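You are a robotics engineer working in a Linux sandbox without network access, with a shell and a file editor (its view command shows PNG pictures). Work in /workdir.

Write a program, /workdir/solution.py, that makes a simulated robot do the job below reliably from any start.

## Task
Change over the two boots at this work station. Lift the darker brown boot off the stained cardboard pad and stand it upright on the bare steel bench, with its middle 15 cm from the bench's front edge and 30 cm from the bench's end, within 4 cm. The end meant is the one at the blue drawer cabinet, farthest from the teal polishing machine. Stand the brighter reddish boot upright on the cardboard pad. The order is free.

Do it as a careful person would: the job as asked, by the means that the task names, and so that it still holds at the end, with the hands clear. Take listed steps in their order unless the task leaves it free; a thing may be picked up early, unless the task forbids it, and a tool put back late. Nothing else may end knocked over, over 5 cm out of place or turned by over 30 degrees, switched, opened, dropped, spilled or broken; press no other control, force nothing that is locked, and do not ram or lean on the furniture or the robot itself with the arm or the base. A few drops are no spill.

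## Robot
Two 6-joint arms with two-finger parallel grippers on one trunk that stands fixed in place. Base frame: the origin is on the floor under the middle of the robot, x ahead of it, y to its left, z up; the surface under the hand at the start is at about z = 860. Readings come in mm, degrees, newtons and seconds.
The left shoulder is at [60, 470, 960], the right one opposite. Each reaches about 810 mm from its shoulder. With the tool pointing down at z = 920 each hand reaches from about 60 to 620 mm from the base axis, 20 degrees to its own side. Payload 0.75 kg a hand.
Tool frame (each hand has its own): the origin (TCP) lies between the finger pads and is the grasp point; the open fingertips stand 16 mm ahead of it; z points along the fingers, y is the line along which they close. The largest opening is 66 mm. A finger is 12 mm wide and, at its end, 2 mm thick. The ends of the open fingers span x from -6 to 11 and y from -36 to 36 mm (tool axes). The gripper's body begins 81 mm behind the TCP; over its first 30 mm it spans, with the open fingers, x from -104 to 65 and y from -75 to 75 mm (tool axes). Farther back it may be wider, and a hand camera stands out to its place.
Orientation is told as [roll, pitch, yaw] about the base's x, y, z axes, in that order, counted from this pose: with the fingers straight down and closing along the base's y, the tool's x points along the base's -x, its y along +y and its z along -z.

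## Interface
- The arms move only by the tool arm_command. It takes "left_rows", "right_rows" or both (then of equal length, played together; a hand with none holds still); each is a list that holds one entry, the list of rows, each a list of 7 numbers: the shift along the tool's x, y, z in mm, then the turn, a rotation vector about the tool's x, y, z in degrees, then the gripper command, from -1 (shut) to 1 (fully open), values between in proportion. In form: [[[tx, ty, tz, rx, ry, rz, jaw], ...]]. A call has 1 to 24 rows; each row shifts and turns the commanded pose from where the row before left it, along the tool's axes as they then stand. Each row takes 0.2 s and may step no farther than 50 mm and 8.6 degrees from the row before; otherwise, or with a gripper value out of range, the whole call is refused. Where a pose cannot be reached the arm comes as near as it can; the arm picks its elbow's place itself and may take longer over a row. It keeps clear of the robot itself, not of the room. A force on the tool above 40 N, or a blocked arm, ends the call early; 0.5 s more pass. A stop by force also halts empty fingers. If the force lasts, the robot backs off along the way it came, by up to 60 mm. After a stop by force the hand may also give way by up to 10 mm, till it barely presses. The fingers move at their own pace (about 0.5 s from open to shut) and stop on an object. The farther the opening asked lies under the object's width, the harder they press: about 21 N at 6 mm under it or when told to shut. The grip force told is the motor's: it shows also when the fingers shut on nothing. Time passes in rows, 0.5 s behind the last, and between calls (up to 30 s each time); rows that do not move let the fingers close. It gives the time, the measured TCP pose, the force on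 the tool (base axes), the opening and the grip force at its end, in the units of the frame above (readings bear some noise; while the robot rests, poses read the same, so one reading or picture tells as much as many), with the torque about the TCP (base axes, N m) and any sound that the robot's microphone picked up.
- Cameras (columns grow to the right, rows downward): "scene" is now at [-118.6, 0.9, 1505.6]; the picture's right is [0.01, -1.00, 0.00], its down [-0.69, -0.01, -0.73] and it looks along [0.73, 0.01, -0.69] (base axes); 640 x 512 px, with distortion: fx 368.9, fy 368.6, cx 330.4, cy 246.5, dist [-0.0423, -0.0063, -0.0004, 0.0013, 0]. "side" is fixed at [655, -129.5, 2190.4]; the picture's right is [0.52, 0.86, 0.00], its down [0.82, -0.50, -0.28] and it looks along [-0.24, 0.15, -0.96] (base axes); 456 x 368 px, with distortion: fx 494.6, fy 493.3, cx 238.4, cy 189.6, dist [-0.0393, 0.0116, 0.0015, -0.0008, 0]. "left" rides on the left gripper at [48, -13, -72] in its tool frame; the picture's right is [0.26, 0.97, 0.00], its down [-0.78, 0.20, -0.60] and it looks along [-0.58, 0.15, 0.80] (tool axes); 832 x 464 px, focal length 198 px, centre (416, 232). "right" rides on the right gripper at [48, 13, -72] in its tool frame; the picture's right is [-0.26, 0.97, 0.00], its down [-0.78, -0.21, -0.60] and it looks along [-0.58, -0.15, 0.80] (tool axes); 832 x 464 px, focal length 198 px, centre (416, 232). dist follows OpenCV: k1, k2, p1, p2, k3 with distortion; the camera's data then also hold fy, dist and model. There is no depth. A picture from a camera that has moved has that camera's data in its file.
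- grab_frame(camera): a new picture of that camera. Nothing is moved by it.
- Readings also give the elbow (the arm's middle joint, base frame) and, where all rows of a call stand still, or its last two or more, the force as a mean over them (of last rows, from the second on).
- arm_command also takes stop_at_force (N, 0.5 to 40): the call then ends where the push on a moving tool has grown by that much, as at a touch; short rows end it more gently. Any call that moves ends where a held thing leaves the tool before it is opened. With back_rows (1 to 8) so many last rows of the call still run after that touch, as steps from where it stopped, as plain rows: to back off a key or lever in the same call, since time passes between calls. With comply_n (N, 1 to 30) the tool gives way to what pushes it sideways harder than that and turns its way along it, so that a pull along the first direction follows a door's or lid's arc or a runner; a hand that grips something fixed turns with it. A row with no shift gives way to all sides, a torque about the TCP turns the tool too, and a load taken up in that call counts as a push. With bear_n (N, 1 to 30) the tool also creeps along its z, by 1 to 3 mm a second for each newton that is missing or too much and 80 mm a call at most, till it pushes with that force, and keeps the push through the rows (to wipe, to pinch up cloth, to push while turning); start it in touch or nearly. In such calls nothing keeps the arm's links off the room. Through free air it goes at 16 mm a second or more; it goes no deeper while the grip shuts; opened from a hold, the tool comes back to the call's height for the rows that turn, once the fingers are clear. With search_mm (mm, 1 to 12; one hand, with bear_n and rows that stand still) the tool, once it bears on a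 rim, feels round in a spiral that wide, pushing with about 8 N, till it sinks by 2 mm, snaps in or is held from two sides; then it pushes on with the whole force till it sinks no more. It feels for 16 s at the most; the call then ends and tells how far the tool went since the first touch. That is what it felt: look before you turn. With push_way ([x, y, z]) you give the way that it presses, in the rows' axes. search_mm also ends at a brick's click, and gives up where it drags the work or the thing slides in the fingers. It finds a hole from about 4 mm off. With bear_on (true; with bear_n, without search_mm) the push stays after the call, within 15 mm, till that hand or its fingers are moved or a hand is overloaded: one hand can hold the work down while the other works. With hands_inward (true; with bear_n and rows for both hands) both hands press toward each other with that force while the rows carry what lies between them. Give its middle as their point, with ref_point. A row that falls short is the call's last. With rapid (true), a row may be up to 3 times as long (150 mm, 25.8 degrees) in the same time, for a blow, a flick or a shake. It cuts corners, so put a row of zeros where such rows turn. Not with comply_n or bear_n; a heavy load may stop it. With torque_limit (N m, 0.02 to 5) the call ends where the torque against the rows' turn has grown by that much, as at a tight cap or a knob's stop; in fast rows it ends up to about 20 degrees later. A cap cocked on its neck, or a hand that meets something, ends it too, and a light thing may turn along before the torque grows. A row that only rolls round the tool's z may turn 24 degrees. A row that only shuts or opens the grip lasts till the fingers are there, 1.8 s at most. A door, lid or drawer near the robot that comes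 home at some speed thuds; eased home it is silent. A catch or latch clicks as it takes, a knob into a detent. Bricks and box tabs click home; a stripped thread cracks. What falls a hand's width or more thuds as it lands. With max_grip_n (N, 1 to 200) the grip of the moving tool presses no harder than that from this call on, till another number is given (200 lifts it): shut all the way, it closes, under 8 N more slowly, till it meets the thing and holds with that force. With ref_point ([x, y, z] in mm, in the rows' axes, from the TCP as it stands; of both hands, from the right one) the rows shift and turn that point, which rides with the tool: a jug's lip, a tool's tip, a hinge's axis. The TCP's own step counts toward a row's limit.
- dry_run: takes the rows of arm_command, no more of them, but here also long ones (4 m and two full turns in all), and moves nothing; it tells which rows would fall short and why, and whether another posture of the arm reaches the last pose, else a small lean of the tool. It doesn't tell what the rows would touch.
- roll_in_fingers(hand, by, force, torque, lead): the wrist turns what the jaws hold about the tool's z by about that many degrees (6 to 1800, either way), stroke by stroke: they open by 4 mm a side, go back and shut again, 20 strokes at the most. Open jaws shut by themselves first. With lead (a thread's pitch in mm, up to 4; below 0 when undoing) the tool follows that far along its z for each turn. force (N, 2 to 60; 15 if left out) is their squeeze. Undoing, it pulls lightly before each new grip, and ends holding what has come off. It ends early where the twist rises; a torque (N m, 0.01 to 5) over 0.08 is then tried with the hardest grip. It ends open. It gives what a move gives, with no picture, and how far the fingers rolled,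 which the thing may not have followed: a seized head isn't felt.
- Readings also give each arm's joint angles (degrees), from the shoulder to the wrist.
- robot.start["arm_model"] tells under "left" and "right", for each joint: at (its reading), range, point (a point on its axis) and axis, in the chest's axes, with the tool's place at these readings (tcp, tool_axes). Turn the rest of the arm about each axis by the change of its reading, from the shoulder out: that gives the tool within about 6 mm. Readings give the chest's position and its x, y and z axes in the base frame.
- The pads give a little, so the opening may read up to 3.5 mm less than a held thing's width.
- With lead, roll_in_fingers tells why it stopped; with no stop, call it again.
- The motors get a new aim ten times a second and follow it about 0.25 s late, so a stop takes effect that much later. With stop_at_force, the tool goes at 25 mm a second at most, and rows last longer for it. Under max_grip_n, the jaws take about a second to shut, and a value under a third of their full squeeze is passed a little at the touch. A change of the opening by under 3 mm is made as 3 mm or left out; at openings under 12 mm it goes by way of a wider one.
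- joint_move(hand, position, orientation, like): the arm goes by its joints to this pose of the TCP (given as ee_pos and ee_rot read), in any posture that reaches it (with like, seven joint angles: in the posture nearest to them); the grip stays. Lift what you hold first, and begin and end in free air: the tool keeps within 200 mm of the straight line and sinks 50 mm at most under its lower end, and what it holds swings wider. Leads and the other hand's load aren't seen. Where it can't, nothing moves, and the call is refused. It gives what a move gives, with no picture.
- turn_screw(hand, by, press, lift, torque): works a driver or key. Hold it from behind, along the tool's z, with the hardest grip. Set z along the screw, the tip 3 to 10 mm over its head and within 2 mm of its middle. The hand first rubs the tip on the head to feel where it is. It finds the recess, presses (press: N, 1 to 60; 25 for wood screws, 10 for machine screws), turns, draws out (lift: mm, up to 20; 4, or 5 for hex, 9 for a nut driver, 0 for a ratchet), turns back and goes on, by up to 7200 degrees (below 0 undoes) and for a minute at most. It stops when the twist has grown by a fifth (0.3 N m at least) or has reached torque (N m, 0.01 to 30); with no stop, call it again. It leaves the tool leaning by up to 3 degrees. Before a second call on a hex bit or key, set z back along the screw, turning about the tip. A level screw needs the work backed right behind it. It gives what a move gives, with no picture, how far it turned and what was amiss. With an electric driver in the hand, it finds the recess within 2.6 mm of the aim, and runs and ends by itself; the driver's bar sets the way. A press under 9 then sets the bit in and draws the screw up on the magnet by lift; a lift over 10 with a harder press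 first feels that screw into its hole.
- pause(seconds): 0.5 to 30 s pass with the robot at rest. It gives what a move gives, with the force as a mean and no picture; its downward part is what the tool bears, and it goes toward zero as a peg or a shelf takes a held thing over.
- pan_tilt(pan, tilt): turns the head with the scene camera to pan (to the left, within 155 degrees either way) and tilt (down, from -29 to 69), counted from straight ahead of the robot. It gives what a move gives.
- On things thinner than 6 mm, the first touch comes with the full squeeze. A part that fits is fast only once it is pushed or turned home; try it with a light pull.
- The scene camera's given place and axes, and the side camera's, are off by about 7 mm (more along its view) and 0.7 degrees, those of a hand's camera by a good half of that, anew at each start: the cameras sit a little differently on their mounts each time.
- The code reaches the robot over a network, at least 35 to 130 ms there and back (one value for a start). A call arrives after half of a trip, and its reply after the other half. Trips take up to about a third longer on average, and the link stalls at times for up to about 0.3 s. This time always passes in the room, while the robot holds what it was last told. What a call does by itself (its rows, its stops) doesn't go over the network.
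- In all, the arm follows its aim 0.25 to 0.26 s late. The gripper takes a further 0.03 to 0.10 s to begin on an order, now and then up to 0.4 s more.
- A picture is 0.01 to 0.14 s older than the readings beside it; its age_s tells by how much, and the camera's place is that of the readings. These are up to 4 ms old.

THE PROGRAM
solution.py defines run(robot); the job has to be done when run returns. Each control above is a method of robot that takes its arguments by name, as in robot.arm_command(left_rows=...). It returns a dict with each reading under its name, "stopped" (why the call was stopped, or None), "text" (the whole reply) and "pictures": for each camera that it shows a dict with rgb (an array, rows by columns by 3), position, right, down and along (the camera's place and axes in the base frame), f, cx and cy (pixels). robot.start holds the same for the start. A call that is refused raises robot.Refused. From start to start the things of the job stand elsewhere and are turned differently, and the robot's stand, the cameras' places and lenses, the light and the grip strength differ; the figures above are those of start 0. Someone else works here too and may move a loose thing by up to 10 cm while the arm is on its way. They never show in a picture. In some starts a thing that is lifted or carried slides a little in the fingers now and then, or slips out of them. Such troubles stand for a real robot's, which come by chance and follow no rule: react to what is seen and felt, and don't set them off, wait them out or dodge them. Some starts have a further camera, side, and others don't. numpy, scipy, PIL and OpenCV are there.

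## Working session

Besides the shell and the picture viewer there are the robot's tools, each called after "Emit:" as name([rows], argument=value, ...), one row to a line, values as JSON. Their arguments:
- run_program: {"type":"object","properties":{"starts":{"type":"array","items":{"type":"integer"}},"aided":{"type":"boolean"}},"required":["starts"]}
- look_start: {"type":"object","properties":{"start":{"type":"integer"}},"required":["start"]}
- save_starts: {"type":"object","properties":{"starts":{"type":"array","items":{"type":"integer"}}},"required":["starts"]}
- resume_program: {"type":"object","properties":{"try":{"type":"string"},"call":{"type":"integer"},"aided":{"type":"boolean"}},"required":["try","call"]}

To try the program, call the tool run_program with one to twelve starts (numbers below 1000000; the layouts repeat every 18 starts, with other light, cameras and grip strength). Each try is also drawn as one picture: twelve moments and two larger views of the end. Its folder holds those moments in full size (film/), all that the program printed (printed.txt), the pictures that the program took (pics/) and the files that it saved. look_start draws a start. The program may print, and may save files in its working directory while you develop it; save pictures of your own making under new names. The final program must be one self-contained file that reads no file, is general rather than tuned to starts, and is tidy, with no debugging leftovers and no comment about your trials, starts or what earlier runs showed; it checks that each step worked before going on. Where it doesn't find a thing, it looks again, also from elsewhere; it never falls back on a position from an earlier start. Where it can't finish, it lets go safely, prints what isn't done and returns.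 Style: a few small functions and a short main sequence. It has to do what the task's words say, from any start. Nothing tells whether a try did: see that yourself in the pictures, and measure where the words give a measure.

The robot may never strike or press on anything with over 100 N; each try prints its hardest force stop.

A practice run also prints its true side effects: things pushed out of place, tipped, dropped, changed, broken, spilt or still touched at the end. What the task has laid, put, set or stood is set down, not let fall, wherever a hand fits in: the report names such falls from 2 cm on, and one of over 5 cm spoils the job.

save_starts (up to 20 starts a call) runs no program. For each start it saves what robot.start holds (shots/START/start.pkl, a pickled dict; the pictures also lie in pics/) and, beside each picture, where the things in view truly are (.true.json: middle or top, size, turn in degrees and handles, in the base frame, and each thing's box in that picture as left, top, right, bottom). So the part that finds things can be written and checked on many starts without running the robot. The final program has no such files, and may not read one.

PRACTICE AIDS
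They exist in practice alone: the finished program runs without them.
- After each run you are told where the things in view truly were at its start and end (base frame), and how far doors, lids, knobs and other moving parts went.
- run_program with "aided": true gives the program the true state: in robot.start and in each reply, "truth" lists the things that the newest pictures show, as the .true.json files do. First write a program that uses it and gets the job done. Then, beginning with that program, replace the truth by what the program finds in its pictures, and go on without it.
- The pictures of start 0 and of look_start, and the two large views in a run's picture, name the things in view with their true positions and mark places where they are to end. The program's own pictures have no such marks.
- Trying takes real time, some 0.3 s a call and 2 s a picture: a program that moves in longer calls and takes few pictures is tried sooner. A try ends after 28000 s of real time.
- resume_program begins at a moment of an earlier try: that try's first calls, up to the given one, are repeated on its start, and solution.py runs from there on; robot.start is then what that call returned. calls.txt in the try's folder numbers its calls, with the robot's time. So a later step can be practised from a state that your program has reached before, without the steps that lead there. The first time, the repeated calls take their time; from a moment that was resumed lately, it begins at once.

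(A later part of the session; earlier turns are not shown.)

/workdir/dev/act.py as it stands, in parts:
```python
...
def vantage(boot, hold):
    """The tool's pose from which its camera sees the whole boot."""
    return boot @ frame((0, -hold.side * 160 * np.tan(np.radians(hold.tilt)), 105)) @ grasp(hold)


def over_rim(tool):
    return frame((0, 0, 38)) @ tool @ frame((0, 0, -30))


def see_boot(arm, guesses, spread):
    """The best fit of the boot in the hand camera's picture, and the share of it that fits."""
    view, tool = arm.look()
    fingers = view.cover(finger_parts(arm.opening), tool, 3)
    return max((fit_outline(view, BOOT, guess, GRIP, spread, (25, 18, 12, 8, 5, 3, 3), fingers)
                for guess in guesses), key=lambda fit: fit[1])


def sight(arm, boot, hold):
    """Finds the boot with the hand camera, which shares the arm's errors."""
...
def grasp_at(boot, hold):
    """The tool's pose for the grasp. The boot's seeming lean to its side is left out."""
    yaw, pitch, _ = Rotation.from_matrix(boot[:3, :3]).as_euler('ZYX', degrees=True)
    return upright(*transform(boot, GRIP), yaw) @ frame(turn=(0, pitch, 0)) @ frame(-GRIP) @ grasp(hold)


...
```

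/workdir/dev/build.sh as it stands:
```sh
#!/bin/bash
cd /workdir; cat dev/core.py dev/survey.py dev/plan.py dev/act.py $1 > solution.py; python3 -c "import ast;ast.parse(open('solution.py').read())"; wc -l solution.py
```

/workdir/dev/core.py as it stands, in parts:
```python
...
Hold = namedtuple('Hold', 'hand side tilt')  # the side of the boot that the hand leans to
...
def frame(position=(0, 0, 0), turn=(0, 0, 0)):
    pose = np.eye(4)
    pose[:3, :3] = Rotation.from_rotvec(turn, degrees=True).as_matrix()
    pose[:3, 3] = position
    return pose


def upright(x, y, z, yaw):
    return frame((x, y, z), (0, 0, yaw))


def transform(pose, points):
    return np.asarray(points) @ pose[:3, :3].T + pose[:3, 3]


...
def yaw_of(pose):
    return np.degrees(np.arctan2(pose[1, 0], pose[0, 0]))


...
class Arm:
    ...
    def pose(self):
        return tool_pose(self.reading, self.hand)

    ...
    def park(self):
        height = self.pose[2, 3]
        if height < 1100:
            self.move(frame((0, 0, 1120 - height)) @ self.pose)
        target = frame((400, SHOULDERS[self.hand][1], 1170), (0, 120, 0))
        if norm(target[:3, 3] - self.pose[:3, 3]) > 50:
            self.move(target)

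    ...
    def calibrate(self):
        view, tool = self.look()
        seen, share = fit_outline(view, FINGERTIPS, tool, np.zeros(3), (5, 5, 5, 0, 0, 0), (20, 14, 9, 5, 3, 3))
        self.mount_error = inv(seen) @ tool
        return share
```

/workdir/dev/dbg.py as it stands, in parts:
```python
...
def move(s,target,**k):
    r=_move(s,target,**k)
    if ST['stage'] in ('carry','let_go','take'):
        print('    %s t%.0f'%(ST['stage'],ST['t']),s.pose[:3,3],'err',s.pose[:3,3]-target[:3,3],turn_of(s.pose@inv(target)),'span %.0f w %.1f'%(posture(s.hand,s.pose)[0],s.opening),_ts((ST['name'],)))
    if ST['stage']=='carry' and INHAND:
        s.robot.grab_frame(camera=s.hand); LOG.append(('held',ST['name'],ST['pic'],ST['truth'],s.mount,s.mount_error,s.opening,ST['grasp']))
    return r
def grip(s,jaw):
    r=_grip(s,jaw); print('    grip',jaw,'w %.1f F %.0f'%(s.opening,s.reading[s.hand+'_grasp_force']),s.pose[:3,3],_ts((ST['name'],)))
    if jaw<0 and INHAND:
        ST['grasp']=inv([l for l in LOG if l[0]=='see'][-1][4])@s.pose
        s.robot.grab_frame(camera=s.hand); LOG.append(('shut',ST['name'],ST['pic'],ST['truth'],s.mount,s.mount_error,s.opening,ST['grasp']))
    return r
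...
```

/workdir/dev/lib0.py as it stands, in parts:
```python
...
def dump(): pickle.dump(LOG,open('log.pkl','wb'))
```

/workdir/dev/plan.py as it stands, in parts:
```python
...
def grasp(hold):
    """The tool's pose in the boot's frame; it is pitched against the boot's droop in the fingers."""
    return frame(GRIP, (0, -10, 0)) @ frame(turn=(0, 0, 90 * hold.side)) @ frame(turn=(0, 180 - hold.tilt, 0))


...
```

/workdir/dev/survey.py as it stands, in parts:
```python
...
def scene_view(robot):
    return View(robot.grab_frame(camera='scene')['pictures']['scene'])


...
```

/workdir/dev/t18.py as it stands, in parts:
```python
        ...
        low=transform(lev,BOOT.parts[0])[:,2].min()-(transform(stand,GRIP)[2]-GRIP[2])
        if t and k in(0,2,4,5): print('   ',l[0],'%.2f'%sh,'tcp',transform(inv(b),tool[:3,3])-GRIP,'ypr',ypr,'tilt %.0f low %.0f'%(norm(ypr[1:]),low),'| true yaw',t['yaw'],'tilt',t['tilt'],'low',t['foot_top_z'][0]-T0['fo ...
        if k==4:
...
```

View /workdir/dev/a.png

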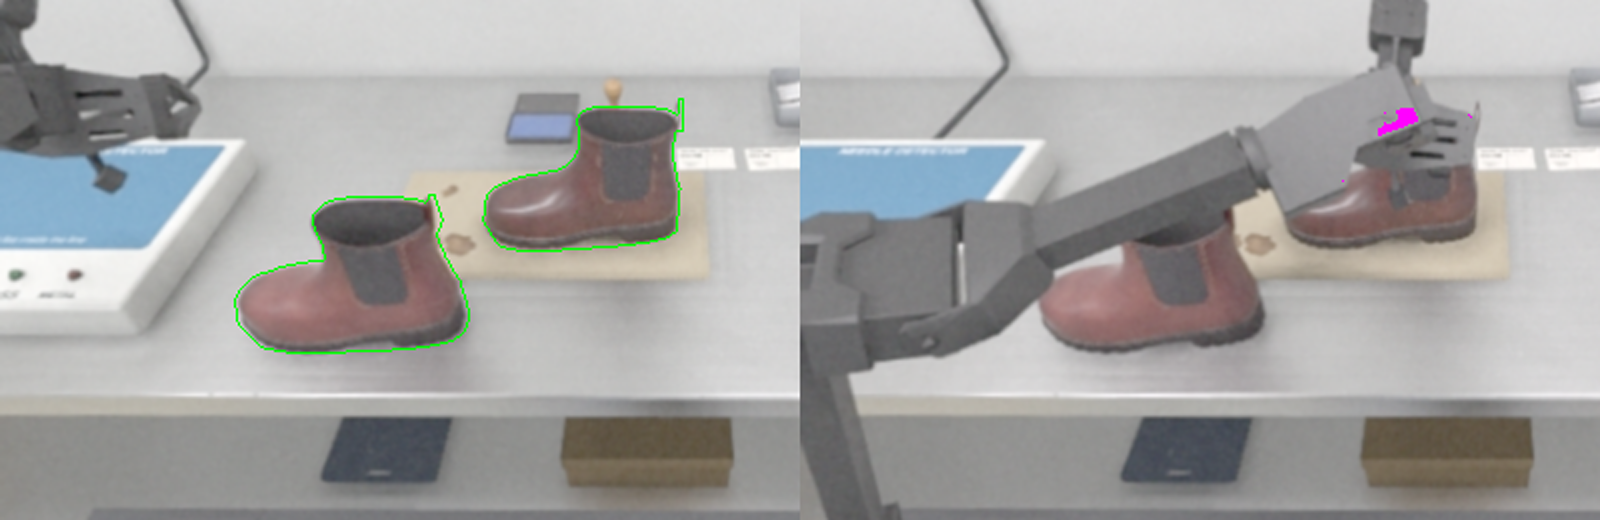

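View /workdir/dev/b.png

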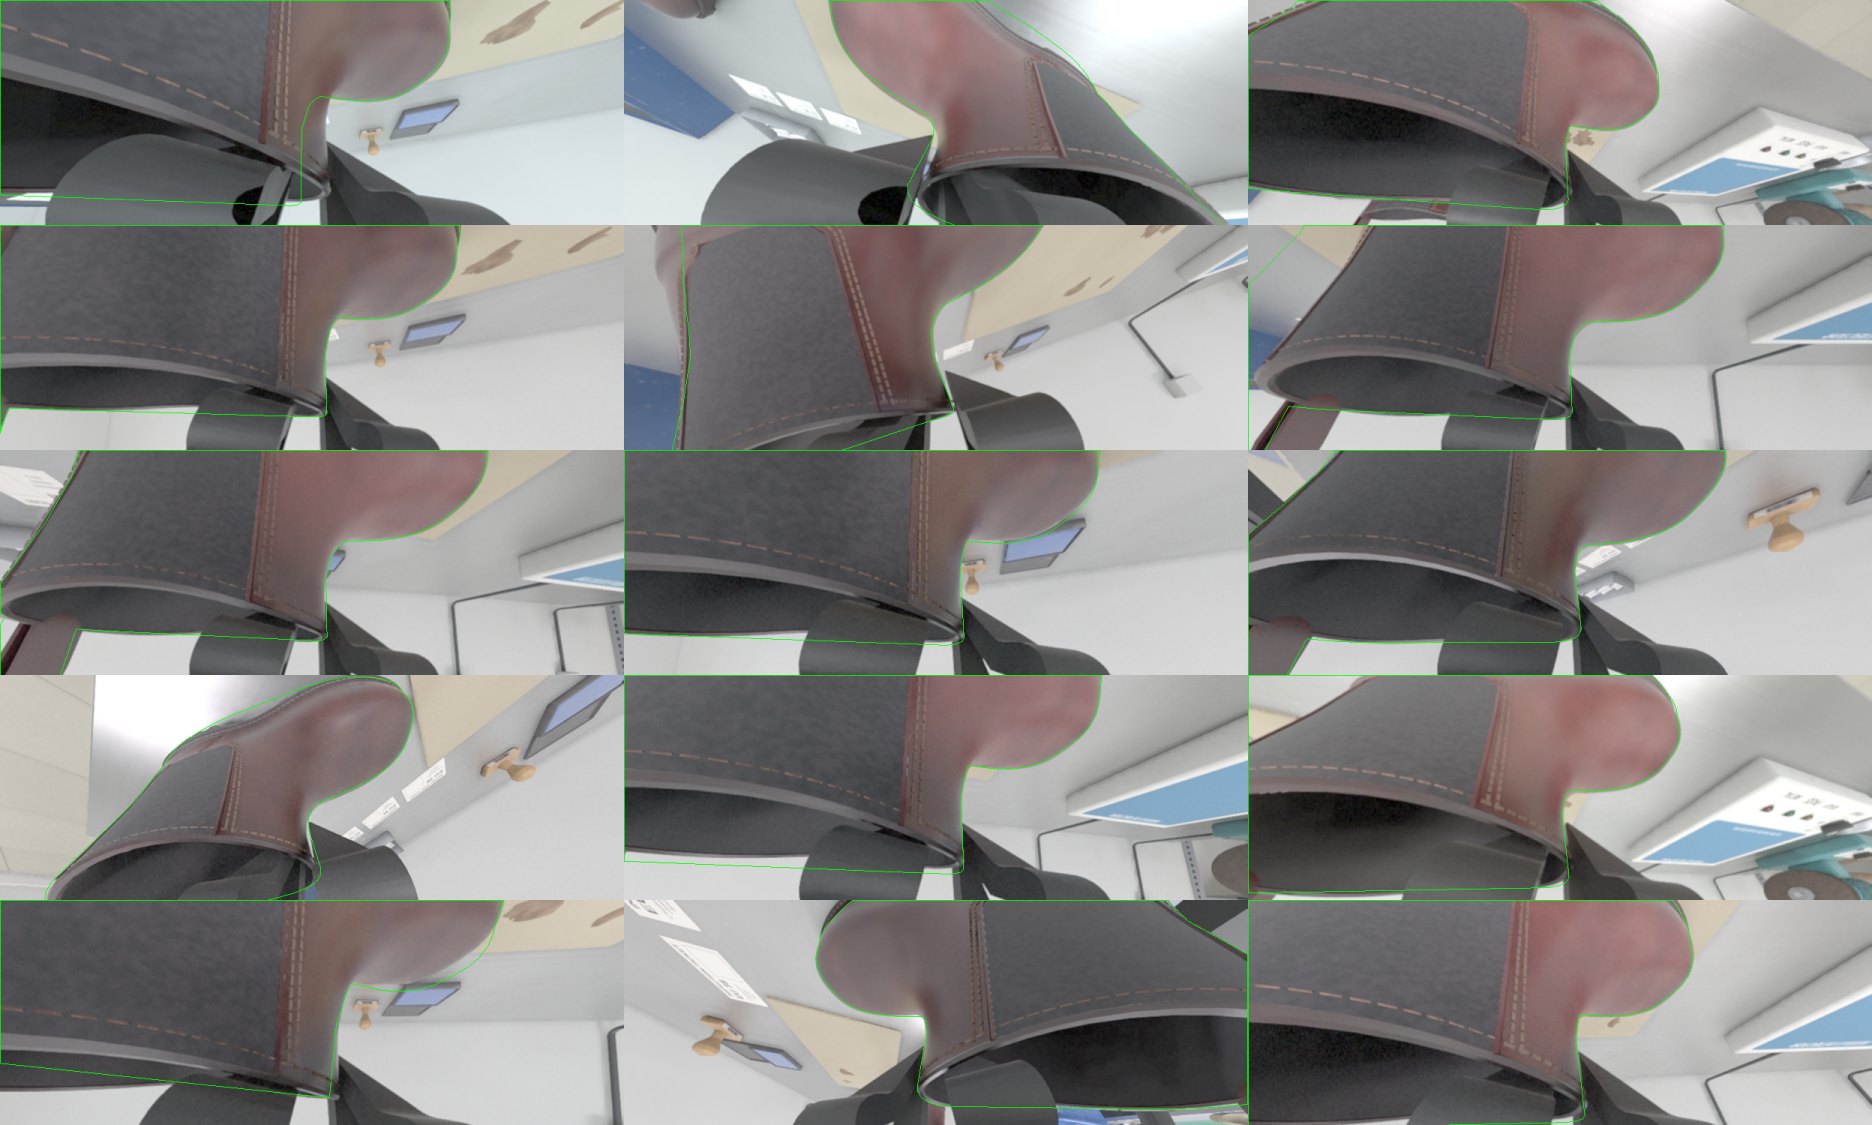

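```bash
cd /workdir && cat > dev/e7.py <<'EOF'

import pickle
np.set_printoptions(precision=1, suppress=True, linewidth=220)
LOG=[]
def T(a): return {t['name'][:4]:t for t in a.reading['truth'] if 'centre' in t}.get('redd')
def cycle(robot,a,boot,home,side,tilt,dl,z):
    G=frame((0,side*dl,z-157))@grasp(Hold('left',side,tilt))
    at=lambda b: grasp_at(b,Hold('left',side,tilt))@inv(grasp(Hold('left',side,tilt)))@G
    a.move(over_rim(at(boot)))
    boot,sh=see_boot(a,[boot,frame((12,0,0))@boot,frame((-12,0,0))@boot],(8,8,6,2,2,4)); t0=T(a)
    if sh<0.35: print('LOST',sh); return None
    for k in range(3):
        tg=at(boot)
        if k==2: tg[2,3]=max(tg[2,3],a.pose[2,3])
        a.move(tg,step=12)
        boot,sh=see_boot(a,[boot],(3,3,3,.5,.5,.5))
        miss=transform(inv(boot),a.pose[:3,3])-G[:3,3]
        if (abs(miss)/(5,2,3)).max()<1: break
    t1=T(a); p1=a.pose; a.grip(-1); t2=T(a); w2=a.opening; p2=a.pose
    hold=inv(boot)@p1
    for n in range(4):
        a.move(frame((0,0,32))@p2,step=12)
        if a.pose[2,3]>p2[2,3]+24: break
    t3=T(a); p3=a.pose
    dy=home[2]-t3['yaw']; goal=upright(home[0]-t3['centre'][0],home[1]-t3['centre'][1],0,0)@frame(p2[:3,3],(0,0,dy))@frame(-p2[:3,3])@p2
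    a.move(frame((25,0,32))@goal,step=12,turn_step=4); a.move(frame((0,0,32))@goal,step=12,turn_step=4)
    r=robot.grab_frame(camera='left'); t4=T(a); w4=a.opening
    LOG.append(('held',tilt,side,r['pictures']['left'],t4,a.mount,a.mount_error,a.opening,hold,boot,t0))
    a.move(frame((0,0,-9))@goal,step=8); t5=T(a); p5=a.pose
    a.grip(1); t6=T(a); p6=a.pose
    a.move(frame((0,0,55))@goal,step=10); t7=T(a); p7=a.pose
    B=upright(0,0,0,t0['yaw'])[:3,:3]
    d=lambda u,v:(np.subtract(u['centre'],v['centre'])@B*[1,side,1]).round()
    ty=lambda u,v:-side*(u['yaw']-v['yaw'])
    print('CYC',tilt,dl,z,'| k',k,'miss',miss*[1,side,1],'push',d(t1,t0),'| shut w %.1f'%w2,'tw',ty(t2,t0),d(t2,t0),'| lift n',n,'tw',ty(t3,t0),'tilt',t3['tilt'],t4['tilt'],'w %.1f'%w4,'swing',((np.subtract(t3['centre'],t0['centre'])-(p3-p1)[:3,3])@B*[1,side,1]).round(),'low',t4['foot_top_z'][0]-860,
          '| down dz %.0f'%(p5[2,3]-p2[2,3]),'low',t5['foot_top_z'][0]-860,'tilt',t5['tilt'],'| open dz %.0f'%(p6[2,3]-p2[2,3]),'tilt',t6['tilt'],'| out dz %.0f'%(p7[2,3]-p2[2,3]),'tw',ty(t7,t5),d(t7,t5),'tilt',t7['tilt'])
    return upright(*(np.array(t7['centre'][:2])+boot[:2,3]-t0['centre'][:2]),boot[2,3],t7['yaw']+yaw_of(boot)-t0['yaw'])
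def run(robot):
    L,R=Arm(robot,'left'),Arm(robot,'right')
    L.park(); R.park(); L.calibrate(); robot.pan_tilt(pan=0,tilt=45); robot.grab_frame(camera='scene')
    combos=[(t,dl,z) for t in (25,35,45) for dl in (0,4,8) for z in (157,163)]+[(15,0,157),(15,3,157)]
    rng=np.random.default_rng(int(robot.start['pictures']['scene']['rgb'].sum())); rng.shuffle(combos)
    boot=None
    for c in combos[:9]:
        if boot is None:
            for _ in range(2):
                robot.grab_frame(camera='scene'); L.reading=robot.pause(seconds=.5); t=T(L); side=-1 if t['yaw']>0 else 1
                boot=upright(*t['centre'][:2],860,t['yaw']); L.move(vantage(boot,Hold('left',side,25)))
            if t['tilt']>10: break
            boot=sight(L,boot,Hold('left',side,25)); home=(400,260,-90*side)
        boot=cycle(robot,L,boot,home,side,*c)
    pickle.dump(LOG,open('log.pkl','wb'))
EOF
dev/build.sh dev/e7.py
```

```text
729 solution.py
```

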